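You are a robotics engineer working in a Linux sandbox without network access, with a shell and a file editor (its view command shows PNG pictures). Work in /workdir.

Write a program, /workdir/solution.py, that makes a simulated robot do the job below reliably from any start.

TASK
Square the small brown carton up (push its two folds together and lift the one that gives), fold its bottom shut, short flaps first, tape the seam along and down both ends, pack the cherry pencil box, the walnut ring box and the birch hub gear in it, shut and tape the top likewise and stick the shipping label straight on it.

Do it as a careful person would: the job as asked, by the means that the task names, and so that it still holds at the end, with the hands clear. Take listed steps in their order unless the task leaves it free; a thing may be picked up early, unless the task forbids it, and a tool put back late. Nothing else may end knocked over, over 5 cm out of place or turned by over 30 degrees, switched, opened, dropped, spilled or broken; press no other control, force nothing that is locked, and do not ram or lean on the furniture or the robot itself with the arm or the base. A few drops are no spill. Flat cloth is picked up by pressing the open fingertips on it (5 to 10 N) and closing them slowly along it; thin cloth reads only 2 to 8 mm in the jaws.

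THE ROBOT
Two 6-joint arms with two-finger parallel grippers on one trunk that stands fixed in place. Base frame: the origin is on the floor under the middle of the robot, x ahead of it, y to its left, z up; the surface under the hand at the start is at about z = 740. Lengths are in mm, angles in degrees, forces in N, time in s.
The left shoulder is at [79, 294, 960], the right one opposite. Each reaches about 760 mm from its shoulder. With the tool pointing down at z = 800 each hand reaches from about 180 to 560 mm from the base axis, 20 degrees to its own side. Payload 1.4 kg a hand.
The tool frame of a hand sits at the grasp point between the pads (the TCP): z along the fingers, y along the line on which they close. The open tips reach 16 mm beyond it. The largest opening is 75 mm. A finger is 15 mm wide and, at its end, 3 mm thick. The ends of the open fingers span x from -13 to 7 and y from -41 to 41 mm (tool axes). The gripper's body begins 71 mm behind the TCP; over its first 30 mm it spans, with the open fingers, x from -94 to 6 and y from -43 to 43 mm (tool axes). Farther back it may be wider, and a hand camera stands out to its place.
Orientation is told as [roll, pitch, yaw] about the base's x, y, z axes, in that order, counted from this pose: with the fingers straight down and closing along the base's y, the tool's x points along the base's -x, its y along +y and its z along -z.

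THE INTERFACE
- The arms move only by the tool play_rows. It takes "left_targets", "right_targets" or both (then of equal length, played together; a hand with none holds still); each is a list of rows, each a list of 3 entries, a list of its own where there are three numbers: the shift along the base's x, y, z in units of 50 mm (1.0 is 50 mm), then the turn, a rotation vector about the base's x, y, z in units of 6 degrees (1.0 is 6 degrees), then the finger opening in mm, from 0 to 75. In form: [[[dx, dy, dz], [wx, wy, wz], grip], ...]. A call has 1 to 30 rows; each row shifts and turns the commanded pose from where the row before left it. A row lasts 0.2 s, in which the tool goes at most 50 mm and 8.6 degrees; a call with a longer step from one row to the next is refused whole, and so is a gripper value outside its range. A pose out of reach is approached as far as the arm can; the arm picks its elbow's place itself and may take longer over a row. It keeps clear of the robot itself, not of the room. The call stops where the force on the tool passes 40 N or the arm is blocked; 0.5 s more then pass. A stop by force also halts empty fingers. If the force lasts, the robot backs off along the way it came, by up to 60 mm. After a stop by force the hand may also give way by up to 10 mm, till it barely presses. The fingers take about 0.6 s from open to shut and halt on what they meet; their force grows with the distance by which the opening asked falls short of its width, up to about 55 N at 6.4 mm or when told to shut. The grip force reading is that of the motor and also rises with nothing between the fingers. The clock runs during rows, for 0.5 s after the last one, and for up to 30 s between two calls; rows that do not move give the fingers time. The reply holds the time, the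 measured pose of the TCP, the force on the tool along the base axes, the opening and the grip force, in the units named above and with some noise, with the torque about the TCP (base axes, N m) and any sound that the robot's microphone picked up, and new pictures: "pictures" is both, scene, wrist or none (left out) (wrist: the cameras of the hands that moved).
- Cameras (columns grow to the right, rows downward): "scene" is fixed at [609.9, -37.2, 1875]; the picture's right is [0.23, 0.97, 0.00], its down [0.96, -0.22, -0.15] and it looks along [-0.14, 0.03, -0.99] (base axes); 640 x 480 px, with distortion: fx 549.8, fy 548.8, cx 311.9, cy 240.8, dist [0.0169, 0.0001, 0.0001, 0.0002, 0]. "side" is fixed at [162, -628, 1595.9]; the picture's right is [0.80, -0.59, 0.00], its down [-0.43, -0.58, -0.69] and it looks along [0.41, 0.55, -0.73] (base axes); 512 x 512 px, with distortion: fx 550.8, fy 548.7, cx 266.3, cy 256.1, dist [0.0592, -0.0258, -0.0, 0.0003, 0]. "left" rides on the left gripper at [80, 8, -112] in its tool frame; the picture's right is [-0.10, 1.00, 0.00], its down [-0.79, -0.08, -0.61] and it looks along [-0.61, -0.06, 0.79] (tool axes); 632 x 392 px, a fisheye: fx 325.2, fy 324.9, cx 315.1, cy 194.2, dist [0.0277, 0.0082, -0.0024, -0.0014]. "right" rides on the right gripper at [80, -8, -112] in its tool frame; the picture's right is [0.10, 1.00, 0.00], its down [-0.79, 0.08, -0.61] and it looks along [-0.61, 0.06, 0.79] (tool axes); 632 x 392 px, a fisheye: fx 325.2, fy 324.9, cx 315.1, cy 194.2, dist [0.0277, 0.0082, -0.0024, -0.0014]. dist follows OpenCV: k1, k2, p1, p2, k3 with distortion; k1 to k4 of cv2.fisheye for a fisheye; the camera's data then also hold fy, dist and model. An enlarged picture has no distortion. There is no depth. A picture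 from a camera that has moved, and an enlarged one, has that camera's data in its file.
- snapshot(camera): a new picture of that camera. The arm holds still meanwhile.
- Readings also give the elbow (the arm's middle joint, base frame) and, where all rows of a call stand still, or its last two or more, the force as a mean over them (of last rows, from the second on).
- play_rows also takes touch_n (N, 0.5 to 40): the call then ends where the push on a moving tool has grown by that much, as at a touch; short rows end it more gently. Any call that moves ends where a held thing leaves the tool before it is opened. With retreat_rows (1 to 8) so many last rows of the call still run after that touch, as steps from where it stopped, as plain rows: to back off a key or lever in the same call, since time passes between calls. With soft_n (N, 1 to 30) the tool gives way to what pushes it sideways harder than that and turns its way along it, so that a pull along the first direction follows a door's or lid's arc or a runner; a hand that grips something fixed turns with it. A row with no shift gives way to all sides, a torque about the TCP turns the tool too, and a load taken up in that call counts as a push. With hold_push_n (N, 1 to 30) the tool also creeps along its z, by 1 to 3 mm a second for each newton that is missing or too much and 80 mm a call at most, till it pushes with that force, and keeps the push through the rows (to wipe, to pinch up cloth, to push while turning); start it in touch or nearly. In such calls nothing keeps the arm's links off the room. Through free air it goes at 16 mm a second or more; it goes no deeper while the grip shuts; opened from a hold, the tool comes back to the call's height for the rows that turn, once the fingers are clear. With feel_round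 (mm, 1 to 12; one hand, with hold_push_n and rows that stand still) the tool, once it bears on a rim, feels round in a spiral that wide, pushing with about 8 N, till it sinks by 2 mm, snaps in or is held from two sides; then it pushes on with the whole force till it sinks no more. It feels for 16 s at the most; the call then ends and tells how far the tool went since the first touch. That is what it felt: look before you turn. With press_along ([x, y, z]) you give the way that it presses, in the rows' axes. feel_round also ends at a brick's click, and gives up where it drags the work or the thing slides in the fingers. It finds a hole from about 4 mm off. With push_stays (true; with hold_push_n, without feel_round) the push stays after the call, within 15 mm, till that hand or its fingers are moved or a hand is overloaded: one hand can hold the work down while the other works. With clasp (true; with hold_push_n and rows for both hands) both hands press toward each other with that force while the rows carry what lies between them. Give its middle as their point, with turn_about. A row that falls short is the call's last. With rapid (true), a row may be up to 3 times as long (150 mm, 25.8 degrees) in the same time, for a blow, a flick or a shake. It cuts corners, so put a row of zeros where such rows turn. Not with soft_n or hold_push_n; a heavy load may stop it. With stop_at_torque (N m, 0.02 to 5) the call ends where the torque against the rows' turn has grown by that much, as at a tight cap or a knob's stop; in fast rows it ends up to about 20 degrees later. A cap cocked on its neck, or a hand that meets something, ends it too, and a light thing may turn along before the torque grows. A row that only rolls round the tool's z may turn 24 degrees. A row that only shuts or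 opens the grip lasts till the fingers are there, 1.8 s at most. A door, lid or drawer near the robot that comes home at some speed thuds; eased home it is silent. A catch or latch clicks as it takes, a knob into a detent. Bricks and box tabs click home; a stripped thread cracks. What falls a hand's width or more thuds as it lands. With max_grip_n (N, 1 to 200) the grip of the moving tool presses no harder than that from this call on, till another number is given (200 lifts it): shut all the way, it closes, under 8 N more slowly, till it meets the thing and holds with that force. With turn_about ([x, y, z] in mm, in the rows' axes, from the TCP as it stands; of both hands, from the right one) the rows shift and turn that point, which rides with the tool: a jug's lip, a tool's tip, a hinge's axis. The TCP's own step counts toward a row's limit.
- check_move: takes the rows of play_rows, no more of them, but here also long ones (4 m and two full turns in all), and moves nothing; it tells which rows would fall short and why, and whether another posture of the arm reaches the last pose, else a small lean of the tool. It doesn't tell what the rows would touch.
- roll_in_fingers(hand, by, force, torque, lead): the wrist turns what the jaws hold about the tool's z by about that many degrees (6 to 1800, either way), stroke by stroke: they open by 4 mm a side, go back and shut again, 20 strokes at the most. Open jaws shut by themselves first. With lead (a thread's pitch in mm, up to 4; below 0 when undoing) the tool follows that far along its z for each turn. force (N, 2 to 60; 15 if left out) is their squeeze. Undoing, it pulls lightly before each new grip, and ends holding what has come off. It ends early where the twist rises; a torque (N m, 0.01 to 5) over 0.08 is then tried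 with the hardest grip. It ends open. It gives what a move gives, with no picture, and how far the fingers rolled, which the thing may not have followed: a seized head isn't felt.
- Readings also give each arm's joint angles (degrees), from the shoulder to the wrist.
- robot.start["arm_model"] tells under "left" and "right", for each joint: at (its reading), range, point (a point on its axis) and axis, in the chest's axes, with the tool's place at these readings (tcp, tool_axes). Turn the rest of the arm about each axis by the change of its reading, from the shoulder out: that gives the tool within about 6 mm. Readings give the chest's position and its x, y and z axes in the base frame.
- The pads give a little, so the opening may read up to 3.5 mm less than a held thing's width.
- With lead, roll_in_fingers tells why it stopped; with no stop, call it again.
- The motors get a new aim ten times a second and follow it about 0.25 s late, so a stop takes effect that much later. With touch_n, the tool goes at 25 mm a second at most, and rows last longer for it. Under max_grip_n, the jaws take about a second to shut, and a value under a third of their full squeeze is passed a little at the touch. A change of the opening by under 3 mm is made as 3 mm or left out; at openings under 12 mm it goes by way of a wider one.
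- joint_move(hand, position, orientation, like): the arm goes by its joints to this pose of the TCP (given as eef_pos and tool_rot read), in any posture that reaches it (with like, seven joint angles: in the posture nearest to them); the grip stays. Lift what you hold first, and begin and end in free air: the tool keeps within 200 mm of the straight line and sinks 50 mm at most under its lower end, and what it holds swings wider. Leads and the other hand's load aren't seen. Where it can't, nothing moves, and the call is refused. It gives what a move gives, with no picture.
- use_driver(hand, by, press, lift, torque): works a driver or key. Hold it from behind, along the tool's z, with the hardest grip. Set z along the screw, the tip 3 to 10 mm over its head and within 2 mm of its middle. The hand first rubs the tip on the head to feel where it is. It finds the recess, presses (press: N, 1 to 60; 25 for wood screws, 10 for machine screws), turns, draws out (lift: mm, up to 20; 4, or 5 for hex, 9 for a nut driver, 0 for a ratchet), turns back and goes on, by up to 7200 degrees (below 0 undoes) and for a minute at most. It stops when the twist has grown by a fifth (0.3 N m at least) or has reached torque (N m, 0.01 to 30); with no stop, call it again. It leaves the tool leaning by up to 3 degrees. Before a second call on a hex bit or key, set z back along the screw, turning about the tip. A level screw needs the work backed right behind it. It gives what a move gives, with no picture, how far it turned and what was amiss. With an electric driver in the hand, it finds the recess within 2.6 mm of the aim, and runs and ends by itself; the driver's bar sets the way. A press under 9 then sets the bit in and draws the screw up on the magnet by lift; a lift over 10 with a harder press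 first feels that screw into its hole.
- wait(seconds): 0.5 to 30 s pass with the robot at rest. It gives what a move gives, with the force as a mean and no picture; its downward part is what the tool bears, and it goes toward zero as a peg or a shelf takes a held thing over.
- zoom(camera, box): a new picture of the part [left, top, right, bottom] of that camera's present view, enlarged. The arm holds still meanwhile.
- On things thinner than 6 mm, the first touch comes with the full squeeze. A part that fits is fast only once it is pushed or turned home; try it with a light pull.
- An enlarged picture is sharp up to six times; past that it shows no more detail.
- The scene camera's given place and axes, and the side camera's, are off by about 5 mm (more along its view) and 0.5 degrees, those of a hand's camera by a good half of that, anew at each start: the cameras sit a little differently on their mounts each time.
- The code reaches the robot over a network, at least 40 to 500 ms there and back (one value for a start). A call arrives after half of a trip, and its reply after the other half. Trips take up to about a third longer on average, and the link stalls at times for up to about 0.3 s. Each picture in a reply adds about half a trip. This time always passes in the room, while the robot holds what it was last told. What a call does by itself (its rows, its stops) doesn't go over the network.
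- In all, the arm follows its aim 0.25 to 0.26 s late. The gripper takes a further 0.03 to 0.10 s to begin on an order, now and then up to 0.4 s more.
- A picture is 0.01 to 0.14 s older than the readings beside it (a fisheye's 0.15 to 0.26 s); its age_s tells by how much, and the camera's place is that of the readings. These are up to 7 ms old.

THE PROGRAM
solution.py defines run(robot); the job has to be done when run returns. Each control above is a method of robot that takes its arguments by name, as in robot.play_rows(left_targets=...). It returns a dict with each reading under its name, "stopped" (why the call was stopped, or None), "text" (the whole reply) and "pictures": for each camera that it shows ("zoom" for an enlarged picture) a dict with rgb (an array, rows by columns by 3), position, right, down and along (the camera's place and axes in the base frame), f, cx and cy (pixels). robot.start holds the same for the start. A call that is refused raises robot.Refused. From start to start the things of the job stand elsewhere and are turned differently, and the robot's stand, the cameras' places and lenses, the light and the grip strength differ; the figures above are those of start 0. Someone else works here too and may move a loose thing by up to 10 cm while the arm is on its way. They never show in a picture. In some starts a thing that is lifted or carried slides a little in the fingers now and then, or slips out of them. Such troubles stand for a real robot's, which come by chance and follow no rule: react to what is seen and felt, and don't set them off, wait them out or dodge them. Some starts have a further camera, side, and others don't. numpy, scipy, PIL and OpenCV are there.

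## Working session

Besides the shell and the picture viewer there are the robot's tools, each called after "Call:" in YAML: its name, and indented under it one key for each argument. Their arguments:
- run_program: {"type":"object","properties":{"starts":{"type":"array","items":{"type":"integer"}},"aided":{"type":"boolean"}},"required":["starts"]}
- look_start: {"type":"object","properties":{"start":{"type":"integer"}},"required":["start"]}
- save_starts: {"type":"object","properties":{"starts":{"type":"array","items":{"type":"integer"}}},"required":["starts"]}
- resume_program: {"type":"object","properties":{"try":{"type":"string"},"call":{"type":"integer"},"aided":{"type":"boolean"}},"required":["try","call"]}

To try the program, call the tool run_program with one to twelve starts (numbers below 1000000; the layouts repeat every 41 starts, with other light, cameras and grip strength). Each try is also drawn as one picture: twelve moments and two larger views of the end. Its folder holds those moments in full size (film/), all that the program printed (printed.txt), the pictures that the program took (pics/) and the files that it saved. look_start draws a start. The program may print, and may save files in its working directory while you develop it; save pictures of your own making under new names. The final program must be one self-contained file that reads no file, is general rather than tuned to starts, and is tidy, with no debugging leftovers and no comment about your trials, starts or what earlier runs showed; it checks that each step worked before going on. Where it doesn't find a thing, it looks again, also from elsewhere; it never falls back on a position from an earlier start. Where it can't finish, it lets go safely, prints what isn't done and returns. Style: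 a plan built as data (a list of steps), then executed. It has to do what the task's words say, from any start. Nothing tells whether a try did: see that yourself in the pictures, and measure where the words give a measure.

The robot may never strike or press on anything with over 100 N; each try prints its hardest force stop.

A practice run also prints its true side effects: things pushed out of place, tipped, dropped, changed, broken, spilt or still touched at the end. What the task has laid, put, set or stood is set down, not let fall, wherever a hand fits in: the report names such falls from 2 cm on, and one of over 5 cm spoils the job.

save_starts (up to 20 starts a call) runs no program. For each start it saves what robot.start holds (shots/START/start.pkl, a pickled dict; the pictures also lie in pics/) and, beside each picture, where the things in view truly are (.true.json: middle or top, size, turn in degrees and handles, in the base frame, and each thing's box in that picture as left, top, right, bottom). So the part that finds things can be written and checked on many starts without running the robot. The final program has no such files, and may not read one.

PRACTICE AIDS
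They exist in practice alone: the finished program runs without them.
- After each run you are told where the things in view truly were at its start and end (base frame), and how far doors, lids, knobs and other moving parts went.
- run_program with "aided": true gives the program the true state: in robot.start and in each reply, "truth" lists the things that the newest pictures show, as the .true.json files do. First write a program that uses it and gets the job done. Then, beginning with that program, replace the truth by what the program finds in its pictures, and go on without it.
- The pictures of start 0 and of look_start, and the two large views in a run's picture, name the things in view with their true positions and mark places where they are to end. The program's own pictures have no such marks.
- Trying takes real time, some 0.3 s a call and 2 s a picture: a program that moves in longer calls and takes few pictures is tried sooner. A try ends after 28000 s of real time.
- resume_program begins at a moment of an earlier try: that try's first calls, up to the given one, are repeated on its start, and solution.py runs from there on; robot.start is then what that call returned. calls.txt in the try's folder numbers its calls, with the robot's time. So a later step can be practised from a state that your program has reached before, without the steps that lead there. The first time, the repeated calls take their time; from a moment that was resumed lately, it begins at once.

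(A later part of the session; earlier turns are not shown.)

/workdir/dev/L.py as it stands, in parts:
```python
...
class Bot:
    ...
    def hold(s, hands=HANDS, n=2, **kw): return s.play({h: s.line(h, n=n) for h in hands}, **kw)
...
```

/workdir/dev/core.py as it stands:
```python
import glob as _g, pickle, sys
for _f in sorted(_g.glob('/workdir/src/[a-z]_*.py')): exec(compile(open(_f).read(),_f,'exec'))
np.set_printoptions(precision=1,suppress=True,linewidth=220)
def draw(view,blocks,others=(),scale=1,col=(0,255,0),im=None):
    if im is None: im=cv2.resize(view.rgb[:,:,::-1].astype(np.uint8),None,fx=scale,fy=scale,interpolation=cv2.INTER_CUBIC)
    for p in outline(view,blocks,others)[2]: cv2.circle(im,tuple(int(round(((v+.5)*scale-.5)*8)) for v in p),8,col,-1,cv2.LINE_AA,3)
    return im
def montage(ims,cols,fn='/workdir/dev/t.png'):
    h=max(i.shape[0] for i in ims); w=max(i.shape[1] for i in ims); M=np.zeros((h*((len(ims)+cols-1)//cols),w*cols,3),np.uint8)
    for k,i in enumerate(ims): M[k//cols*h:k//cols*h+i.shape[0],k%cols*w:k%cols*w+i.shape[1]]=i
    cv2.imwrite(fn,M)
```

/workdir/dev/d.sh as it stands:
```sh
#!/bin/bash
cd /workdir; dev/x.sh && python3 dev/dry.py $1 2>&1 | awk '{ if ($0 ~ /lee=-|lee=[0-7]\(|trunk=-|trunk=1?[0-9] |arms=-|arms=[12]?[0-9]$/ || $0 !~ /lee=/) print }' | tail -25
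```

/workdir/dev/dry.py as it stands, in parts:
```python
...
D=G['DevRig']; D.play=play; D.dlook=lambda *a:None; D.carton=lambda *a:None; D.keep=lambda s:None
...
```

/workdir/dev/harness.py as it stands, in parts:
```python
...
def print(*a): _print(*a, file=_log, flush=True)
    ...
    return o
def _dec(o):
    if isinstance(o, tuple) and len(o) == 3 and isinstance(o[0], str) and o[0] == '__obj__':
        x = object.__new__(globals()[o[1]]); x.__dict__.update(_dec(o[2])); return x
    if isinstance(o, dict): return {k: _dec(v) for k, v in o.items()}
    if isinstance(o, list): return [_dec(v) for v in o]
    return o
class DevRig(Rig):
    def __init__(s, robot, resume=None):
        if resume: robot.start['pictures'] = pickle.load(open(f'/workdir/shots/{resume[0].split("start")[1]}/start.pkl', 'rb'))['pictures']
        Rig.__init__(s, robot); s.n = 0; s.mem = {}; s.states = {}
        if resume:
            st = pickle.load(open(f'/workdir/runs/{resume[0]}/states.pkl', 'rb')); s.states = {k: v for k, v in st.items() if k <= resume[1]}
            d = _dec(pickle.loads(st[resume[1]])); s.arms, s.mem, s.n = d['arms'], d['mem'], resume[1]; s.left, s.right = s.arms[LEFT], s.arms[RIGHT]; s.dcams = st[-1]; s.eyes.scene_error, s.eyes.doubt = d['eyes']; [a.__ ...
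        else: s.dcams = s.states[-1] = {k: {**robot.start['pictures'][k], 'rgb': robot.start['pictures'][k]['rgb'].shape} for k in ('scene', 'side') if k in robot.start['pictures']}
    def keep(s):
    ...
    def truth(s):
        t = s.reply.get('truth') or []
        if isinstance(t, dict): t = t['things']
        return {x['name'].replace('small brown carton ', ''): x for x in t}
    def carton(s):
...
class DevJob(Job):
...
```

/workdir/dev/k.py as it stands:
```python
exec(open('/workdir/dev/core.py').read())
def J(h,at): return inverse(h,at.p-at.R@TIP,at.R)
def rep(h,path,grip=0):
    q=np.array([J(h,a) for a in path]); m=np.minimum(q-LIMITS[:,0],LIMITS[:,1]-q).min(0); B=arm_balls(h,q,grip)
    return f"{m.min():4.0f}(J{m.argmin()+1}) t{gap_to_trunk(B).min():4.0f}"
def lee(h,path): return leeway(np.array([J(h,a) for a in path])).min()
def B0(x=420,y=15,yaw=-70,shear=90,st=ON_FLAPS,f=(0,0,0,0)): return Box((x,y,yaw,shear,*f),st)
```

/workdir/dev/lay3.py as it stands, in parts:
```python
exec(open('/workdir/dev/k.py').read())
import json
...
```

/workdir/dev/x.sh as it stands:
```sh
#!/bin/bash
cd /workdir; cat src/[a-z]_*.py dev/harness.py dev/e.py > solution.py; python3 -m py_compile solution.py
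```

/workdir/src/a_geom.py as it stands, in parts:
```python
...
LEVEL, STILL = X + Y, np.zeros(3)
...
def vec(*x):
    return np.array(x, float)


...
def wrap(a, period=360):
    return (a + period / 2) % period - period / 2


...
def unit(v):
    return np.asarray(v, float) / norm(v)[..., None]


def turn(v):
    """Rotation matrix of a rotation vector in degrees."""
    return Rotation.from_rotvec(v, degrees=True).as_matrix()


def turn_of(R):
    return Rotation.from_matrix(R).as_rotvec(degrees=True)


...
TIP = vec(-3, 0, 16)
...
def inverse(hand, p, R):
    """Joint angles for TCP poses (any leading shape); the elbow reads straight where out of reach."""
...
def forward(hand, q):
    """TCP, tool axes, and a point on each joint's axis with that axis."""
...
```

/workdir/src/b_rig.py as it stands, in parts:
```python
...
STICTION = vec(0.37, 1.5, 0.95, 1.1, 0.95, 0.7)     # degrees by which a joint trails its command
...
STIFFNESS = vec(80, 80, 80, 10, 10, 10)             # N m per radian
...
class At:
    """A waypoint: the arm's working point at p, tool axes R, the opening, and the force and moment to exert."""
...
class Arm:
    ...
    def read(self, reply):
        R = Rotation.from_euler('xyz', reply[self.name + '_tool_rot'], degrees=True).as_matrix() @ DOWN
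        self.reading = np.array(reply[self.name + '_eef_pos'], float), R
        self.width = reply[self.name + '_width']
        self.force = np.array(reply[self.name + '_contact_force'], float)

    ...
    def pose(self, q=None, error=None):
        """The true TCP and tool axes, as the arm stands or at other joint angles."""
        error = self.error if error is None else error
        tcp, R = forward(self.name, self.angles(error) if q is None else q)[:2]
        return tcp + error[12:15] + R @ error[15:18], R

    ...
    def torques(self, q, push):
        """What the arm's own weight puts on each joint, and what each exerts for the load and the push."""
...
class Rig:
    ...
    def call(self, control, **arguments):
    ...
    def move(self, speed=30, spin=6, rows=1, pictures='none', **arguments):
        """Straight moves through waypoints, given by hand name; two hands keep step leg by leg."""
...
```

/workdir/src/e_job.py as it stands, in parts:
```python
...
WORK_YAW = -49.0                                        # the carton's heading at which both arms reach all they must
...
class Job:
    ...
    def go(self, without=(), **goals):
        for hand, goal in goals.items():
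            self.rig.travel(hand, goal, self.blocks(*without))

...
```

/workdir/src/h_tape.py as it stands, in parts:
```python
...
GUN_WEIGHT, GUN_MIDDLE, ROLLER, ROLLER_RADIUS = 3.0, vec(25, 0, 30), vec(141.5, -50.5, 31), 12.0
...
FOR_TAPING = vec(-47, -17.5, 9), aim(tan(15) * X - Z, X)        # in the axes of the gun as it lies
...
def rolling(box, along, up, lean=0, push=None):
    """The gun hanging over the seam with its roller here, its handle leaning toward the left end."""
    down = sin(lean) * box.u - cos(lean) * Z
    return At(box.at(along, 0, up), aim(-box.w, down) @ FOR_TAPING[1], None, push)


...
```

View /workdir/dev/t.png

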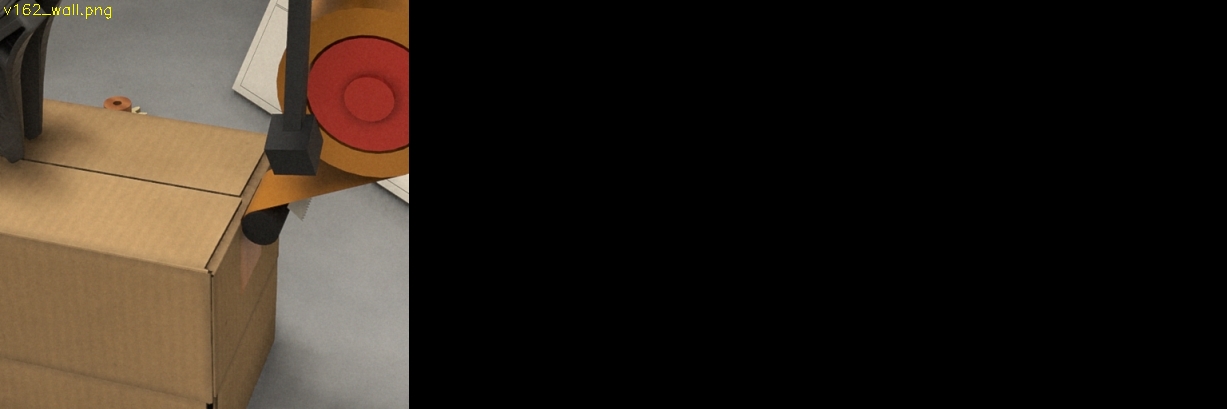

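View /workdir/runs/052_start22/film.png

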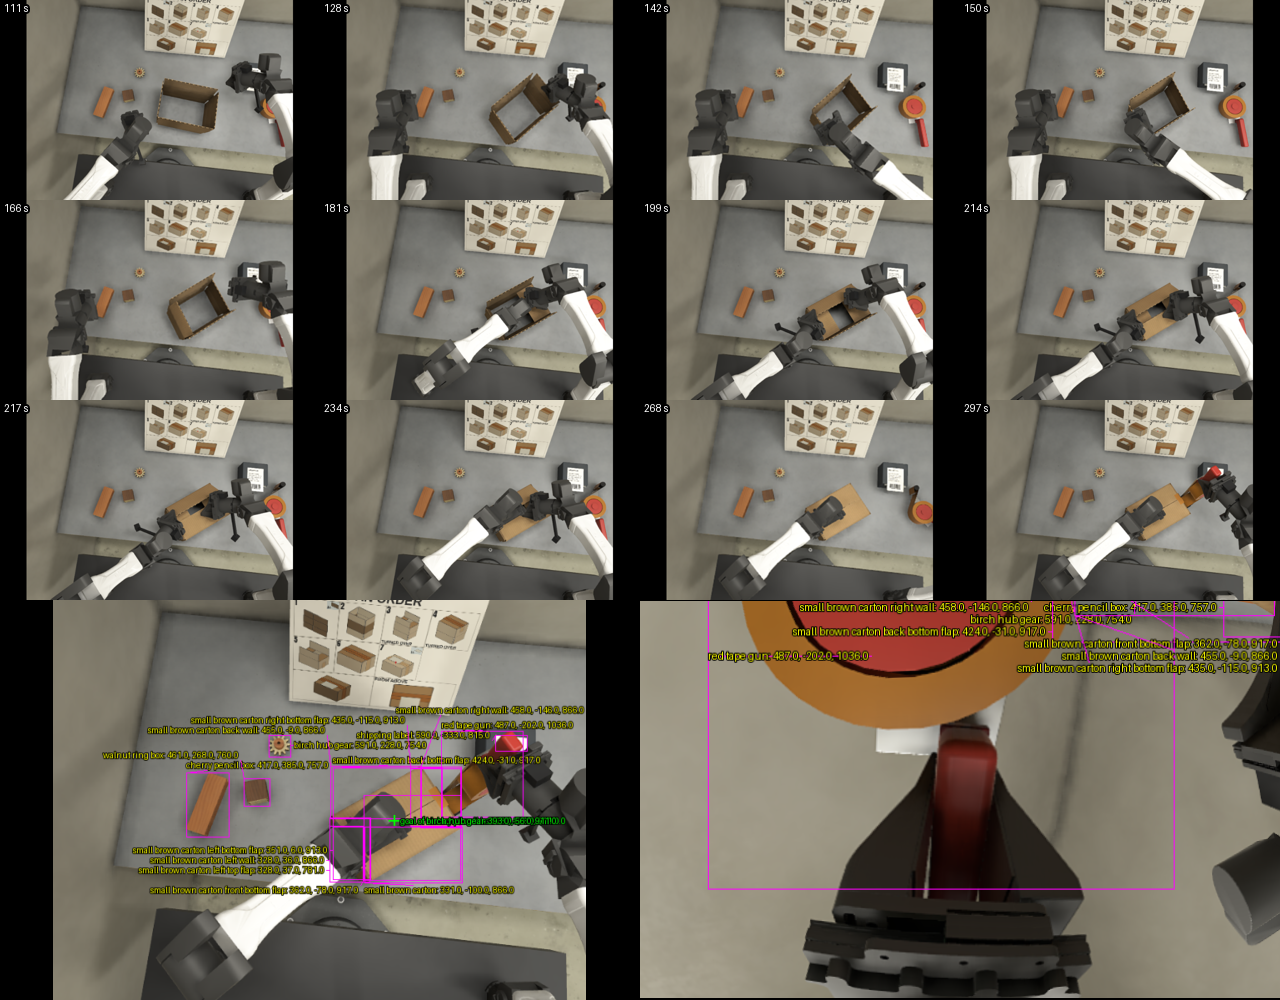

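```bash
cd /workdir && cat > dev/g1.py <<'E'
exec(open('/workdir/dev/k.py').read())
import glob
h=open('/workdir/dev/harness.py').read(); exec(h[h.index('def _dec'):h.index('class DevRig')])
for f in sorted(glob.glob('runs/05[012]*/v*.pkl')):
    d=pickle.load(open(f,'rb')); T=d['truth']; T=T['things'] if isinstance(T,dict) else T
    g=[t for t in T or [] if 'gun' in t['name']]
    if not g: continue
    a=_dec(d['arms'])[RIGHT]; tcp,R=a.pose(); hold=FOR_TAPING
    gp=lambda p: tcp+R@((p-hold[0])@hold[1]+TIP)
    print(f[5:],{k:v for k,v in g[0].items() if k not in('name','box')} if '162' in f else (g[0]['centre'],g[0]['yaw'],g[0].get('tilt')),'bel',gp(vec(0,0,29)),'push',a.push[:3],'give',a.give)
E
python3 dev/g1.py
```

```text
050_start22/v160_press.pkl ([485.0, -141.0, 1021.0], -6.0, 92) bel [ 481.2 -152.7 1009.7] push [-2.9  5.3  0. ] give [-0.3  0.4  0.3  2.2  1.8 -2. ]
050_start22/v162_up1.pkl {'centre': [487.0, -137.0, 1058.0], 'size': [307.0, 125.0, 58.0], 'yaw': 4.0, 'tilt': 95, 'foot_top_z': [900.0, 1216.0], 'handles': [[469.0, -123.0, 1151.0]]} bel [ 483.1 -148.9 1044. ] push [-2.9  5.3  2. ] give [-0.3  0.4  0.3  2.6  1.8 -2.1]
050_start22/v164_up2.pkl ([453.0, -83.0, 1081.0], 101.0, 95) bel [ 454.8  -97.7 1067.1] push [-2.9  5.3  2. ] give [-0.3  0.4  0.3  2.6  1.8 -2.1]
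050_start22/v166_edge.pkl ([448.0, -101.0, 1064.0], 141.0, 88) bel [ 450.1 -109.  1062.6] push [-1.   1.8 -7. ] give [-0.2  0.   0.1 -0.1  0.8 -1. ]
050_start22/v168_top.pkl ([424.0, -47.0, 1070.0], 144.0, 89) bel [ 427.1  -52.7 1070.7] push [ -1.    1.8 -10. ] give [-0.2 -0.1  0.1 -0.6  0.9 -0.9]
050_start22/v169_top.pkl ([424.0, -47.0, 1070.0], 144.0, 89) bel [ 427.1  -52.7 1070.7] push [ -1.    1.8 -10. ] give [-0.2 -0.1  0.1 -0.6  0.9 -0.9]
051_start22/v164_up.pkl ([483.0, -135.0, 1068.0], 14.0, 94) bel [ 478.6 -145.9 1053. ] push [0. 0. 0.] give [-0.1  0.4  0.3  2.5  0.6 -0.5]
051_start22/v167_c2.pkl ([472.0, -117.0, 1072.0], 27.0, 93) bel [ 466.7 -122.9 1059.2] push [0. 0. 0.] give [-0.1  0.4  0.3  2.5 -0.6 -0.5]
051_start22/v170_lift.pkl ([455.0, -89.0, 1089.0], 33.0, 92) bel [ 450.9  -95.5 1076.9] push [0. 0. 0.] give [-0.1  0.4  0.3  2.5 -0.6 -0.5]
051_start22/v172_land.pkl ([448.0, -75.0, 1073.0], 30.0, 93) bel [ 443.2  -81.9 1059.4] push [0. 0. 0.] give [-0.1  0.4  0.3  2.5 -0.7 -0.5]
051_start22/v179_end.pkl ([382.0, 33.0, 1074.0], -48.0, 91) bel [ 379.4   33.5 1072.9] push [ 0.  0. -7.] give [-0.1  0.   0.1 -0.2 -0.7  0.6]
051_start22/v182_air.pkl ([341.0, 108.0, 1072.0], 53.0, 93) bel [ 338.3  102.2 1062.2] push [0. 0. 0.] give [-0.1  0.4  0.3  2.2 -0.8 -0.5]
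051_start22/v185_air2.pkl ([341.0, 110.0, 1042.0], 102.0, 92) bel [ 339.5   99.3 1032.2] push [0. 0. 0.] give [ 0.1  0.4  0.3  2.3  0.2 -0.6]
051_start22/v187_air3.pkl ([352.0, 92.0, 1015.0], 113.0, 92) bel [ 350.7   81.5 1005.7] push [0. 0. 0.] give [ 0.1  0.4  0.3  2.4  0.4 -0.8]
051_start22/v189_air4.pkl ([366.0, 83.0, 1012.0], 108.0, 96) bel [ 363.4   73.8 1000.4] push [0. 0. 0.] give [ 0.1  0.4  0.3  2.5  0.5 -0.9]
051_start22/v192_off.pkl ([306.0, 166.0, 1131.0], 54.0, 93) bel [ 303.9  167.5 1126.7] push [0. 0. 0.] give [-0.1  0.4  0.3  2.1 -0.8  0.8]
051_start22/v193_all.pkl ([306.0, 166.0, 1130.0], 52.0, 93) bel [ 303.9  167.5 1126.7] push [0. 0. 0.] give [-0.1  0.4  0.3  2.1 -0.8  0.8]
052_start22/v162_wall.pkl {'centre': [501.0, -198.0, 1053.0], 'size': [307.0, 125.0, 58.0], 'yaw': 91.0, 'tilt': 91, 'foot_top_z': [897.0, 1208.0], 'handles': [[490.0, -187.0, 1147.0]]} bel [ 500.4 -209.2 1047.6] push [-3.2  4.5  0. ] give [-0.2  0.4  0.2  0.5  1.8 -1.9]
```

```bash
cd /workdir && cat > dev/g1.py <<'E'
exec(open('/workdir/dev/k.py').read())
import glob,sys
h=open('/workdir/dev/harness.py').read(); exec(h[h.index('def _dec'):h.index('class DevRig')])
for f in sorted(glob.glob(sys.argv[1]+'/v*.pkl')):
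    d=pickle.load(open(f,'rb')); T=d['truth']; T=T['things'] if isinstance(T,dict) else T
    g=[t for t in T or [] if 'gun' in t['name']]; c=[t for t in T or [] if t['name']=='small brown carton']
    if not g or not c or 'handles' not in g[0]: continue
    a=_dec(d['arms'])[RIGHT]; tcp,R=a.pose(); hold=FOR_TAPING; G=R@hold[1].T
    gp=lambda p: tcp+R@((p-hold[0])@hold[1]+TIP)
    sh=vec(-4.7,-0.8,0.5); C=np.array(g[0]['centre'])+sh; H=np.array(g[0]['handles'][0])+sh
    e=unit(C-H); n=unit(np.cross(G[:,2],e)); m=np.cross(e,n); e0=unit(vec(89,17.5,0)); Gt=np.c_[e,n,m]@np.c_[e0,np.cross(Z,e0),Z].T
    ro=C+Gt@(ROLLER-vec(0,0,29)); b=B0(0,0,wrap(c[0]['yaw']+50,180)-50); A=np.c_[b.u,b.w,Z]; O=np.array(c[0]['centre'])+sh+76.5*b.w*np.sign(1)+50.5*Z
    print(f[5:8],f.split('/')[-1][:-4].ljust(12),'roller',(ro-O)@A,'true-bel: roller',(ro-gp(ROLLER))@A,'grip',(C+Gt@(hold[0]-vec(0,0,29))-gp(hold[0]))@A,'rot',turn_of(Gt@G.T)@A,'push',a.push[:3]@A,'F',a.force@A)
E
python3 dev/g1.py 'runs/05[012]*'
```

```text
050 v160_press   roller [124.2  11.8 -37.9] true-bel: roller [-15.7   9.2  13.7] grip [-8.3  2.7 13.2] rot [2.  2.3 0.5] push [-6.  0.  0.] F [ 7.9  2.  -5.3]
050 v162_up1     roller [122.6  22.   -0.8] true-bel: roller [-15.1  10.8  16.4] grip [-8.7  2.2 16. ] rot [2.7 1.9 0.7] push [-6.  0.  2.] F [ 5.5  0.8 -8.3]
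050 v164_up2     roller [30.2  4.1 34.2] true-bel: roller [-22.8   3.3  18.4] grip [-12.5   0.   15.4] rot [1.1 3.3 0.2] push [-6.  0.  2.] F [-0.5  1.  -6.4]
050 v166_edge    roller [ 48.4 -19.2  15.1] true-bel: roller [-15.   -4.3   4.8] grip [-7.6 -1.7  2.1] rot [-0.9  2.3 -0.1] push [-2.  0. -7.] F [-0.1  0.   1. ]
050 v168_top     roller [ 3.  -7.3 14.4] true-bel: roller [-12.8  -7.4   1.7] grip [-6.4 -3.3 -0.1] rot [-1.3  1.9 -0.2] push [ -2.   0. -10.] F [ 2.4 -2.8  5. ]
050 v169_top     roller [ 3.  -7.3 14.4] true-bel: roller [-12.8  -7.4   1.7] grip [-6.4 -3.3 -0.1] rot [-1.3  1.9 -0.2] push [ -2.   0. -10.] F [ 2.4 -2.8  5. ]
051 v164_up      roller [116.4  15.3   9.6] true-bel: roller [-12.1  10.   16.7] grip [-8.1  2.5 16.6] rot [2.4 1.2 0.6] push [0. 0. 0.] F [ 0.9  0.8 -6.1]
051 v167_c2      roller [92.9  9.1 14.2] true-bel: roller [-6.6  6.7 14.2] grip [-3.5  1.5 14.1] rot [1.6 1.  0.3] push [0. 0. 0.] F [ 2.1  3.  -1.4]
051 v170_lift    roller [59.4  9.  31.7] true-bel: roller [-8.7  6.9 13.8] grip [-4.3  0.5 13.6] rot [2.  1.4 0.4] push [0. 0. 0.] F [ 0.6 -1.7 -6.8]
051 v172_land    roller [44.8 11.2 15.4] true-bel: roller [-8.   8.3 15.2] grip [-4.5  0.9 15.2] rot [2.3 1.1 0.5] push [0. 0. 0.] F [ 0.8 -2.5 -3.9]
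051 v179_end     roller [-75.2   0.1  14. ] true-bel: roller [ 0.9 -2.5  1.3] grip [-0.1 -2.4  1.4] rot [-0.  -0.3 -0. ] push [ 0.  0. -7.] F [ 2.9 -3.4  0.9]
051 v182_air     roller [-170.6    3.7   15.5] true-bel: roller [-9.9  4.1 12. ] grip [-4.  -0.7 11.3] rot [1.5 1.8 0.3] push [0. 0. 0.] F [ 3.5 -4.1 -6.9]
051 v185_air2    roller [-184.6    3.2   -9.2] true-bel: roller [-16.3   5.3  13.2] grip [-8.1  0.7 11.4] rot [1.5 2.5 0.2] push [0. 0. 0.] F [-4.4  4.  -2. ]
051 v187_air3    roller [-185.4    4.1  -22.9] true-bel: roller [-15.8   4.6  13.8] grip [-7.8  0.6 10.4] rot [ 1.3  2.7 -0.1] push [0. 0. 0.] F [-2.7  4.  -2.3]
051 v189_air4    roller [-193.4   17.9   -5.7] true-bel: roller [-12.7   4.5  16.8] grip [-6.1  1.2 12.2] rot [ 1.1  2.4 -0.1] push [0. 0. 0.] F [-1.6  3.4 -1.9]
051 v192_off     roller [-239.1    1.7   74.6] true-bel: roller [ 2.9 -1.3  4. ] grip [ 0.  -4.2  4.9] rot [ 0.9 -0.9  0.1] push [0. 0. 0.] F [ 5.2 -4.7 -7. ]
051 v193_all     roller [-239.3    1.6   73.7] true-bel: roller [ 2.6 -1.4  3.1] grip [ 0.1 -4.1  3.9] rot [ 0.9 -0.8  0.1] push [0. 0. 0.] F [ 5.2 -4.7 -7. ]
052 v162_wall    roller [124.2   5.   -3.3] true-bel: roller [-16.1   6.5   7.9] grip [-9.1  1.4  7.1] rot [1.6 2.2 0.3] push [-5.5  0.   0. ] F [ 6.2  0.4 -7. ]
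```

```bash
cd /workdir
cat > dev/e.py <<'E'
def exp(robot):
    j = DevJob(robot, ('052_start22', 153)); b=j.rig; B=j.box; u=B.u; R=j.right; D=[]
    def rec(n):
        if 'DRY' in globals(): return
        b.call('snapshot',camera='side'); g=b.truth().get('red tape gun'); D.append(dict(n=n,g=g,sent=R.sent,reading=R.reading,push=R.push,lag=R.lag,give=R.give,error=R.error,force=R.force,width=R.width)); pickle.dump(D,open('D.pkl','wb'))
    rs=np.random.default_rng(1)
    j.go(right=rolling(B,190,60,0,STILL)); rec('go')
    for k in range(22):
        at=rolling(B,rs.uniform(190,230),rs.uniform(30,90),rs.uniform(-15,30),STILL); at.p=at.p+rs.uniform(-30,30)*B.w; at.R=turn(rs.uniform(-7,7,3))@at.R
        j.move(15,right=at); rec('air')
    j.move(15,right=[rolling(B,190,60,0),rolling(B,160,-40,0)]); rec('air')
    for f in (2,4,7,4,2,6): j.move(8,rows=3,right=rolling(B,132,-40,0,-f*u)); rec('wall')
    j.move(rows=3,right=At(push=STILL)); j.move(15,right=[rolling(B,160,-40,0),rolling(B,160,40,0),rolling(B,70,40,0)]); rec('air')
    for f in (2,5,10,15,10,5,2): j.move(8,rows=3,right=rolling(B,70,10,0,-f*Z)); rec('top')
    for a,l in ((60,-10),(50,0)): j.move(8,rows=3,right=rolling(B,a,10,l,-7*Z)); rec('top')
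E
dev/d.sh
```

```text
(no output)
```

Call:
resume_program:
  try: "052_start22"
  call: 153
  aided: true

```text
start 22: the program ran to its end; ended at 350 s after 70 calls; force stops 0; side effects: order carton front bottom is still touched; order gun is still touched; picture: runs/053_start22/film.png
truly, at the start (base frame, mm): small brown carton middle [445.0, 52.0, 742.0], turned -90.0 degrees; cherry pencil box middle [417.0, 385.0, 757.0], turned -13.0 degrees; small brown carton inside top [400.0, 52.0, 818.0], turned -90.0 degrees; walnut ring box middle [461.0, 268.0, 760.0], turned 17.0 degrees; birch hub gear middle [591.0, 228.0, 754.0], turned -50.0 degrees; shipping label middle [590.0, -333.0, 815.0], turned -90.0 degrees; small brown carton back bottom flap middle [356.0, -98.0, 751.0], turned to 0.0 degrees (shut 90.0, open 0.0); small brown carton right bottom flap middle [360.0, -133.0, 744.0], turned to -0.0 degrees (shut 90.0, open 0.0); small brown carton front bottom flap middle [356.0, 52.0, 742.0], turned to 0.0 degrees (shut 90.0, open 0.0); small brown carton back wall middle [445.0, -98.0, 751.0], turned to 178.0 degrees (shut 90.0, open 0.0); small brown carton left bottom flap middle [360.0, 87.0, 748.0], turned to 0.0 degrees (shut 90.0, open 0.0); small brown carton right wall middle [445.0, -133.0, 744.0], turned to 2.0 degrees (shut 90.0, open 0.0); small brown carton left wall middle [445.0, 87.0, 748.0], turned to 2.0 degrees (shut 90.0, open 0.0); small brown carton back top flap middle [534.0, -98.0, 751.0], turned to 0.0 degrees (shut 90.0, open 0.0); small brown carton right top flap middle [530.0, -133.0, 744.0], turned to -0.0 degrees (shut 90.0, open 0.0); small brown carton front top flap middle [534.0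, 52.0, 742.0], turned to 0.0 degrees (shut 90.0, open 0.0)
truly, at the end (base frame, mm): small brown carton middle [332.0, -100.0, 866.0], turned -54.0 degrees; cherry pencil box middle [417.0, 385.0, 757.0], turned -13.0 degrees; small brown carton inside top [394.0, -55.0, 911.0], turned -54.0 degrees; walnut ring box middle [461.0, 268.0, 760.0], turned 17.0 degrees; birch hub gear middle [591.0, 228.0, 754.0], turned -50.0 degrees; shipping label middle [590.0, -333.0, 815.0], turned -90.0 degrees; small brown carton left bottom flap middle [351.0, 6.0, 913.0], turned to 90.4 degrees (shut 90.0, open 0.0); small brown carton back bottom flap middle [424.0, -31.0, 917.0], turned to 90.3 degrees (shut 90.0, open 0.0); small brown carton front bottom flap middle [363.0, -78.0, 917.0], turned to 90.3 degrees (shut 90.0, open 0.0); red tape gun middle [463.0, -148.0, 1071.0], turned 106.0 degrees; small brown carton left wall middle [329.0, 37.0, 866.0], turned to 90.9 degrees (shut 90.0, open 0.0); small brown carton back wall middle [455.0, -9.0, 866.0], turned to 89.1 degrees (shut 90.0, open 0.0); small brown carton right bottom flap middle [436.0, -115.0, 913.0], turned to 90.0 degrees (shut 90.0, open 0.0); small brown carton left top flap middle [328.0, 37.0, 782.0], turned to -1.1 degrees (shut 90.0, open 0.0); small brown carton right wall middle [459.0, -145.0, 866.0], turned to 90.9 degrees (shut 90.0, open 0.0); small brown carton front top flap middle [332.0, -100.0, 778.0], turned to 0.7 degrees (shut 90.0, open 0.0)
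truly, parts that move: small brown carton back bottom flap turns from 90 (shut) to 0 (open) degrees: 0 at the start, -11.4 to 90.3 on the way, 90.3 at the end; small brown carton right bottom flap turns from 90 (shut) to 0 (open) degrees: -0 at the start, -5.6 to 100.8 on the way, 90 at the end; small brown carton front bottom flap turns from 90 (shut) to 0 (open) degrees: 0 at the start, -1.5 to 90.4 on the way, 90.3 at the end; small brown carton back wall turns from 90 (shut) to 0 (open) degrees: 178 at the start, 87.2 to 178 on the way, 89.1 at the end; small brown carton left bottom flap turns from 90 (shut) to 0 (open) degrees: 0 at the start, -5.7 to 166 on the way, 90.4 at the end; small brown carton right wall turns from 90 (shut) to 0 (open) degrees: 2 at the start, 2 to 92.8 on the way, 90.9 at the end; small brown carton left wall turns from 90 (shut) to 0 (open) degrees: 2 at the start, 2 to 92.8 on the way, 90.9 at the end; small brown carton back top flap turns from 90 (shut) to 0 (open) degrees: 0 at the start, -2.8 to 1.3 on the way, 1.1 at the end
```

```bash
cd /workdir && cat > dev/g2.py <<'E'
exec(open('/workdir/dev/k.py').read())
D=[d for d in pickle.load(open('runs/053_start22/D.pkl','rb')) if d['g'] and 'handles' in d['g']]
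hold=FOR_TAPING; inh=lambda p:(p-hold[0])@hold[1]+TIP
PC,PH=inh(vec(0,0,29)),inh(vec(-89,-17.5,29))
Q=np.array([inverse(RIGHT,*d['reading']) for d in D]); S=np.array([inverse(RIGHT,*d['sent']) for d in D])
C=np.array([d['g']['centre'] for d in D]); H=np.array([d['g']['handles'][0] for d in D])
servo=np.radians(S-Q)*STIFFNESS
print(len(D))
a=object.__new__(Arm); a.name=RIGHT; a.point=inh(ROLLER); a.load=(3,inh(GUN_MIDDLE))
OE=np.array([a.torques(q,d['push']) for q,d in zip(Q,D)]); own,ex=OE[:,0],OE[:,1]; lag=np.array([d['lag']/STICTION for d in D])
def model(p,kind):
    off,sh,pc,ph,fl,pl=p[:6],p[6:9],p[9:12],p[12:15],p[15:21],p[21:27]
    if kind=='plan': g=fl*(own-ex)-pl*lag
    if kind=='old': g=fl*(own-ex)-pl*np.clip(lag+ex/.2,-1,1)
    if kind=='servo': g=fl*(own-servo)
    if kind=='servo+lag': g=fl*(own-servo)-pl*lag
    if kind=='servo+sign': g=fl*(own-servo)+pl*np.tanh((own-servo)/.1)
    if kind=='servo+ssign': g=fl*(own-servo)+pl*np.tanh((-servo)/.1)
    t,R=forward(RIGHT,Q+off+g)[:2]
    return np.c_[t+sh+R@(PC+pc)-C,t+sh+R@(PH+pc+ph)-H]
pri=np.r_[[2]*6,[5]*3,[5]*3,[3]*3,[.1,.1,.1,1,1,1],[.2,.2,.2,1,1,1]]
for kind in ('old','plan','servo','servo+lag','servo+sign','servo+ssign'):
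    r=optimize.least_squares(lambda p:np.r_[model(p,kind).ravel()/.5,p/pri],np.zeros(27)); e=model(r.x,kind)
    with np.printoptions(precision=2): print(kind,'rms',e.std(0),'flex',r.x[15:21],'play',r.x[21:27])
for k in list(range(0,12))+list(range(23,len(D))): print(D[k]['n'],'servo',np.round(servo[k,3:],2),'ex',np.round(ex[k,3:],2),'own',np.round(own[k,3:],2),'lag',lag[k,1:],'w',D[k]['width'])
E
python3 dev/g2.py 2>&1 | sed 's/  */ /g'
```

```text
34
old rms [1.45 1.1 2.69 1.04 0.71 2.64] flex [ 0.05 -0.02 -0.18 0.73 0.92 0.75] play [ 0.2 0.13 0.19 -0.32 -0.3 -0.61]
plan rms [1.33 1.08 2.31 0.96 0.71 2.3 ] flex [-0.02 0.02 -0.15 0.64 1.27 0.32] play [ 0.19 0.08 0.11 -0.31 -0.26 -0.48]
servo rms [1.21 1.22 2.47 1.06 0.85 2.37] flex [ 0.35 0.02 0.06 -0.6 -1.15 0.36] play [0. 0. 0. 0. 0. 0.]
servo+lag rms [1.06 1.13 2.19 1.08 0.74 2.16] flex [ 0.19 -0.09 0.11 -0.4 -0.56 1.31] play [ 0.13 0.29 -0.09 -0.19 -0.06 -0.79]
servo+sign rms [1.23 1.22 2.25 1.08 0.89 2.08] flex [ 0.33 -0.02 0.01 -0.85 -0.9 0.88] play [-0.04 0.32 -0.02 6.03 -0.17 -0.36]
servo+ssign rms [1.06 1.26 2.22 0.91 0.92 2.14] flex [ 0.31 -0.02 0.06 -1.09 -0.61 0.24] play [-0.03 0.16 -0. 0.65 -0.24 -0.05]
go servo [-1.1 -0.2 -0.3] ex [-0.6 -0.1 -0.1] own [1.2 0.1 0. ] lag [-1. 1. -1. -1. -1.] w 22.0
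air servo [-0.3 -0.4 0.2] ex [-0.6 -0.1 -0. ] own [ 1.1 0.1 -0. ] lag [ 1. -1. 1. -1. 1.] w 22.0
air servo [-1.3 -0.5 0.4] ex [-0.5 -0.1 0. ] own [ 1.1 0.1 -0. ] lag [-1. 1. -1. -1. 1.] w 22.0
air servo [-0.4 0.2 -0.3] ex [-0.6 -0.1 -0.1] own [1.2 0.1 0. ] lag [-1. 1. 1. 1. -1.] w 22.0
air servo [-1.4 0.6 -0.6] ex [-0.7 0. -0.2] own [1.3 0. 0. ] lag [-1. 1. -1. 1. -1.] w 22.0
air servo [-0.3 -0.5 0.1] ex [-0.6 -0.1 -0.1] own [1.2 0.1 0. ] lag [ 1. -1. 1. -1. 1.] w 22.0
air servo [-1.3 0.2 -0.4] ex [-0.6 -0. -0.1] own [1.2 0.1 0. ] lag [ 1. 1. -1. 1. -1.] w 22.0
air servo [-1.2 0.5 -0.1] ex [-0.7 0. -0.2] own [1.3 0. 0. ] lag [-1. 1. -1. 1. 1.] w 22.0
air servo [-1.4 -0.2 -0. ] ex [-0.8 0. -0.2] own [1.3 0. 0. ] lag [-1. 1. -1. -1. 1.] w 22.0
air servo [-0.9 0.3 -0.6] ex [-0.8 0. -0.2] own [1.4 0. 0. ] lag [ 1. -1. 1. 1. -1.] w 22.0
air servo [-0.2 -0.5 0.2] ex [-0.5 -0.1 -0. ] own [ 1.1 0.2 -0. ] lag [ 1. -1. 1. -1. 1.] w 22.0
air servo [-1.6 0.5 -0.6] ex [-0.8 0. -0.2] own [1.4 0. 0. ] lag [-1. 1. -1. 1. -1.] w 22.0
air servo [-1.3 0.2 0.1] ex [-0.6 -0.1 -0.1] own [1.2 0.1 0. ] lag [-1. 1. -1. 1. 1.] w 22.0
wall servo [-0.7 -0.3 0.5] ex [-0.3 -0.5 0.4] own [1.3 0.1 0. ] lag [-1. 1. -1. 1. 1.] w 22.0
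wall servo [-0.3 -1.1 1. ] ex [-0.1 -0.9 0.9] own [1.3 0.1 0. ] lag [-1. -1. -1. -0.8 0.4] w 22.0
wall servo [ 0.3 -1.8 1.8] ex [ 0.4 -1.5 1.6] own [1.3 0.1 0. ] lag [-1. -1. -1. -1. 1.] w 22.0
wall servo [ 0.2 -1.1 1. ] ex [-0.1 -0.9 0.9] own [1.3 0.1 0. ] lag [-1. -1. 1. -1. 1.] w 22.0
wall servo [-0.3 -0.6 0.5] ex [-0.3 -0.5 0.4] own [1.3 0.1 0. ] lag [-1. -1. 1. -1. 1.] w 22.0
wall servo [ 0.1 -1.2 1.5] ex [ 0.2 -1.3 1.3] own [1.3 0.1 0. ] lag [-1. -1. -1. 0.6 0.5] w 22.0
air servo [-1. 0.3 0.1] ex [-0.7 -0. -0.1] own [1.3 0. 0. ] lag [-1. 1. -1. 1. 1.] w 22.0
top servo [-0.9 0.2 -0.1] ex [-0.2 0. -0.1] own [1.3 0. 0. ] lag [-1. 1. -1. 1. 1.] w 22.0
top servo [ 0. 0.3 -0.5] ex [ 0.4 0.1 -0.2] own [1.3 0. 0. ] lag [-1. 1. -1. 1. -1.] w 22.0
top servo [ 1.2 0.4 -0.7] ex [ 1.4 0.1 -0.3] own [1.3 0. 0. ] lag [ 1. 0.4 -1. 1. -1. ] w 22.0
```

```bash
cd /workdir && sed -i "s/        b.call('snapshot',camera='side'); g=/        r0=R.reading; b.call('wait',seconds=0.6); r1=R.reading; b.call('wait',seconds=0.6); b.call('snapshot',camera='side'); g=/; s/D.append(dict(n=n,/D.append(dict(n=n,r0=r0,r1=r1,/" dev/e.py && sed -i "s/b.call('snapshot',camera='side'); g=/b.call('snapshot',camera='side' if n!='top' else 'scene'); g=/" dev/e.py && dev/d.sh
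```

```text
(no output)
```

Call:
resume_program:
  try: "052_start22"
  call: 153
  aided: true

```text
start 22: the program ran to its end; ended at 441 s after 138 calls; force stops 0; side effects: order carton front bottom is still touched; order gun is still touched; picture: runs/054_start22/film.png
truly, at the start (base frame, mm): small brown carton middle [445.0, 52.0, 742.0], turned -90.0 degrees; cherry pencil box middle [417.0, 385.0, 757.0], turned -13.0 degrees; small brown carton inside top [400.0, 52.0, 818.0], turned -90.0 degrees; walnut ring box middle [461.0, 268.0, 760.0], turned 17.0 degrees; birch hub gear middle [591.0, 228.0, 754.0], turned -50.0 degrees; shipping label middle [590.0, -333.0, 815.0], turned -90.0 degrees; small brown carton back bottom flap middle [356.0, -98.0, 751.0], turned to 0.0 degrees (shut 90.0, open 0.0); small brown carton right bottom flap middle [360.0, -133.0, 744.0], turned to -0.0 degrees (shut 90.0, open 0.0); small brown carton front bottom flap middle [356.0, 52.0, 742.0], turned to 0.0 degrees (shut 90.0, open 0.0); small brown carton back wall middle [445.0, -98.0, 751.0], turned to 178.0 degrees (shut 90.0, open 0.0); small brown carton left bottom flap middle [360.0, 87.0, 748.0], turned to 0.0 degrees (shut 90.0, open 0.0); small brown carton right wall middle [445.0, -133.0, 744.0], turned to 2.0 degrees (shut 90.0, open 0.0); small brown carton left wall middle [445.0, 87.0, 748.0], turned to 2.0 degrees (shut 90.0, open 0.0); small brown carton back top flap middle [534.0, -98.0, 751.0], turned to 0.0 degrees (shut 90.0, open 0.0); small brown carton right top flap middle [530.0, -133.0, 744.0], turned to -0.0 degrees (shut 90.0, open 0.0); small brown carton front top flap middle [534.0, 52.0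, 742.0], turned to 0.0 degrees (shut 90.0, open 0.0)
truly, at the end (base frame, mm): small brown carton middle [332.0, -100.0, 866.0], turned -54.0 degrees; cherry pencil box middle [417.0, 385.0, 757.0], turned -13.0 degrees; small brown carton inside top [394.0, -55.0, 911.0], turned -54.0 degrees; walnut ring box middle [461.0, 268.0, 760.0], turned 17.0 degrees; birch hub gear middle [591.0, 228.0, 754.0], turned -50.0 degrees; shipping label middle [590.0, -333.0, 815.0], turned -90.0 degrees; small brown carton left bottom flap middle [351.0, 6.0, 913.0], turned to 90.5 degrees (shut 90.0, open 0.0); small brown carton back bottom flap middle [424.0, -31.0, 917.0], turned to 90.3 degrees (shut 90.0, open 0.0); small brown carton front bottom flap middle [363.0, -78.0, 917.0], turned to 90.3 degrees (shut 90.0, open 0.0); red tape gun middle [464.0, -149.0, 1072.0], turned 32.0 degrees; small brown carton left wall middle [329.0, 37.0, 866.0], turned to 90.9 degrees (shut 90.0, open 0.0); small brown carton back wall middle [455.0, -9.0, 866.0], turned to 89.1 degrees (shut 90.0, open 0.0); small brown carton right bottom flap middle [436.0, -115.0, 913.0], turned to 90.0 degrees (shut 90.0, open 0.0); small brown carton left top flap middle [328.0, 37.0, 782.0], turned to -1.0 degrees (shut 90.0, open 0.0); small brown carton right wall middle [458.0, -145.0, 866.0], turned to 90.9 degrees (shut 90.0, open 0.0); small brown carton front top flap middle [332.0, -100.0, 778.0], turned to 0.6 degrees (shut 90.0, open 0.0)
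truly, parts that move: small brown carton back bottom flap turns from 90 (shut) to 0 (open) degrees: 0 at the start, 0 to 90.3 on the way, 90.3 at the end; small brown carton right bottom flap turns from 90 (shut) to 0 (open) degrees: -0 at the start, -0 to 90.1 on the way, 90 at the end; small brown carton front bottom flap turns from 90 (shut) to 0 (open) degrees: 0 at the start, 0 to 90.4 on the way, 90.3 at the end; small brown carton back wall turns from 90 (shut) to 0 (open) degrees: 178 at the start, 89.1 to 178 on the way, 89.1 at the end; small brown carton left bottom flap turns from 90 (shut) to 0 (open) degrees: 0 at the start, 0 to 90.7 on the way, 90.5 at the end; small brown carton right wall turns from 90 (shut) to 0 (open) degrees: 2 at the start, 2 to 90.9 on the way, 90.9 at the end; small brown carton left wall turns from 90 (shut) to 0 (open) degrees: 2 at the start, 2 to 90.9 on the way, 90.9 at the end; small brown carton back top flap turns from 90 (shut) to 0 (open) degrees: 0 at the start, 0 to 0 on the way, 0 at the end
```

```bash
cd /workdir && sed -i 's/053_start22/054_start22/; s/^for k in list.*$//' dev/g2.py && cat >> dev/g2.py <<'E'
for k in list(range(0,9))+list(range(23,len(D))): print(D[k]['n'],'creep',Q[k]-inverse(RIGHT,*D[k]['r0']),np.abs(Q[k]-inverse(RIGHT,*D[k]['r1'])).max().round(1),'fric deg',np.degrees((servo[k]-ex[k])/STIFFNESS),'lag',lag[k])
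E
python3 dev/g2.py 2>&1 | sed 's/  */ /g'
```

```text
34
old rms [0.39 0.48 0.59 0.41 0.5 0.62] flex [ 0.07 -0.05 0.15 -0.14 0.42 0.7 ] play [ 0.14 0.14 -0.06 -0.06 0.16 -0. ]
plan rms [0.34 0.5 0.37 0.39 0.5 0.4 ] flex [ 0.1 0.01 0.09 -0.13 0.31 0.75] play [0.13 0.08 0.01 0.04 0.11 0. ]
servo rms [0.31 0.6 0.42 0.36 0.52 0.46] flex [ 0.21 0.05 0.01 0.09 -0.09 0.46] play [0. 0. 0. 0. 0. 0.]
servo+lag rms [0.34 0.49 0.35 0.38 0.41 0.38] flex [ 0.13 0.03 0.05 -0.06 0.06 0.7 ] play [ 0.08 0.03 -0.07 0.06 0.1 -0.13]
servo+sign rms [0.3 0.58 0.4 0.34 0.51 0.45] flex [ 0.21 0.04 0. 0.05 -0.23 0.78] play [-0. 0.02 -0. 0.98 0.06 -0.18]
servo+ssign rms [0.31 0.59 0.38 0.36 0.51 0.45] flex [ 0.21 0.05 0.02 0.19 -0.22 0.81] play [ 0. -0.02 -0.02 -0.09 0.05 -0.23]
go creep [ 0. -0. 0. -0.1 -0.1 -0.7] 0.1 fric deg [ 0.6 -2.1 0.7 -2.6 -0.6 -0.9] lag [ 1. -1. 1. -1. -1. -1.]
air creep [-0. 0.1 -0.6 1.6 -0.5 0.3] 0.0 fric deg [-0.1 1.4 -2.2 0.9 -1. 0.8] lag [-1. 1. -1. 1. -1. 1.]
air creep [-0. -0.9 0.4 -1.9 -0.8 0.8] 0.2 fric deg [ 0.3 -2.1 0.1 -1.8 -0.9 1. ] lag [-1. -1. 1. -1. -1. 1.]
air creep [ 0. -0.1 0.2 0.4 0.3 -0.5] 0.2 fric deg [ 0.6 -1.4 0.3 0.4 1. -0.7] lag [ 1. -1. 1. 1. 1. -1.]
air creep [ 0.1 -0.1 0.1 -0.9 1.6 -0.6] 0.0 fric deg [ 0.3 -1.8 0.3 -3. 1.1 -1.4] lag [ 1. -1. 1. -1. 1. -1.]
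air creep [-0. 0.1 -0.3 1.3 -1.6 0.3] 0.1 fric deg [ 0.3 1.2 -2.4 0.4 -0.8 1. ] lag [-1. 1. -1. 1. -1. 1.]
air creep [ 0.1 -0.1 0.5 -0.5 0.1 0. ] 0.1 fric deg [ 0.7 0.9 1. -3.4 1. -1.2] lag [ 1. 1. 1. -1. 1. -1.]
air creep [ 0.1 0. 0.3 -0.2 1.9 0.1] 0.0 fric deg [ 0.7 -1.2 0.3 -3.2 1.3 0.4] lag [ 1. -1. 1. -1. 1. 1.]
air creep [-0. -0.1 0.4 -0.4 -0.6 0.5] 0.0 fric deg [ 0.1 -1.1 0.3 -3.1 -0.6 0.5] lag [-1. -1. 1. -1. -1. 1.]
air creep [-0. -0.1 0.1 -1.3 0.1 0. ] 0.1 fric deg [ 0.9 -1.8 0. -2.3 1.3 0.9] lag [ 1. -1. 1. -1. 1. 1.]
wall creep [ 0. -0. 0. -0. 0. -0.] 0.0 fric deg [ 0.9 -1.8 0.6 -2.4 0.6 0.7] lag [ 1. -1. 1. -1. 1. 1.]
wall creep [-0. -0. 0. 0. -0.1 -0. ] 0.1 fric deg [ 0.8 -1.8 0.6 -2. -1.2 0.6] lag [ 1. -1. 1. -1. -1. 0.5]
wall creep [ 0.1 -0.1 0. 0. 0.1 0. ] 0.1 fric deg [ 0.6 -1.7 0.4 -0.4 -1.5 1.3] lag [ 1. -1. 0.9 -1. -1. 1. ]
wall creep [ 0. -0. 0. -0. 0. -0.] 0.0 fric deg [ 0.6 -1.6 -0.1 1.1 -1.3 0.9] lag [ 1. -1. 0.4 1. -1. 1. ]
wall creep [ 0. -0. -0.1 0.1 0. -0. ] 0.0 fric deg [ 0.7 -1.6 -0.8 -1.8 -1. 0.7] lag [ 1. -1. -0.4 -0.6 -1. 1. ]
wall creep [ 0. -0. -0.1 0.1 0. 0. ] 0.0 fric deg [ 0.6 -1.6 -1.3 -0.9 -1.5 1.1] lag [ 1. -1. -1. -1. -1. 0.7]
air creep [-0.1 -0. 0.1 0. 0.8 0. ] 0.1 fric deg [ 0.3 -1.3 -0. -1.4 0.8 1. ] lag [ 1. -1. 1. -1. 1. 1.]
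top creep [ 0. -0. 0.2 -0.4 0.1 0. ] 0.0 fric deg [ 0.2 -1.4 0.5 -3.1 -0.3 0.6] lag [-1. -1. 1. -1. -0.2 1. ]
top creep [ 0.1 -0. 0. -0.1 0.1 -0.1] 0.0 fric deg [ 0.6 -0.2 -0.3 -1.8 -0.6 -1. ] lag [ 1. -0.3 0.2 -1. -1. -0.4]
top creep [ 0. 0.1 -0. -0. 0. 0. ] 0.0 fric deg [ 0.2 1.4 -0.6 -1.1 1.2 -2. ] lag [ 1. 1. -0.3 -1. 0.7 -1. ]
```

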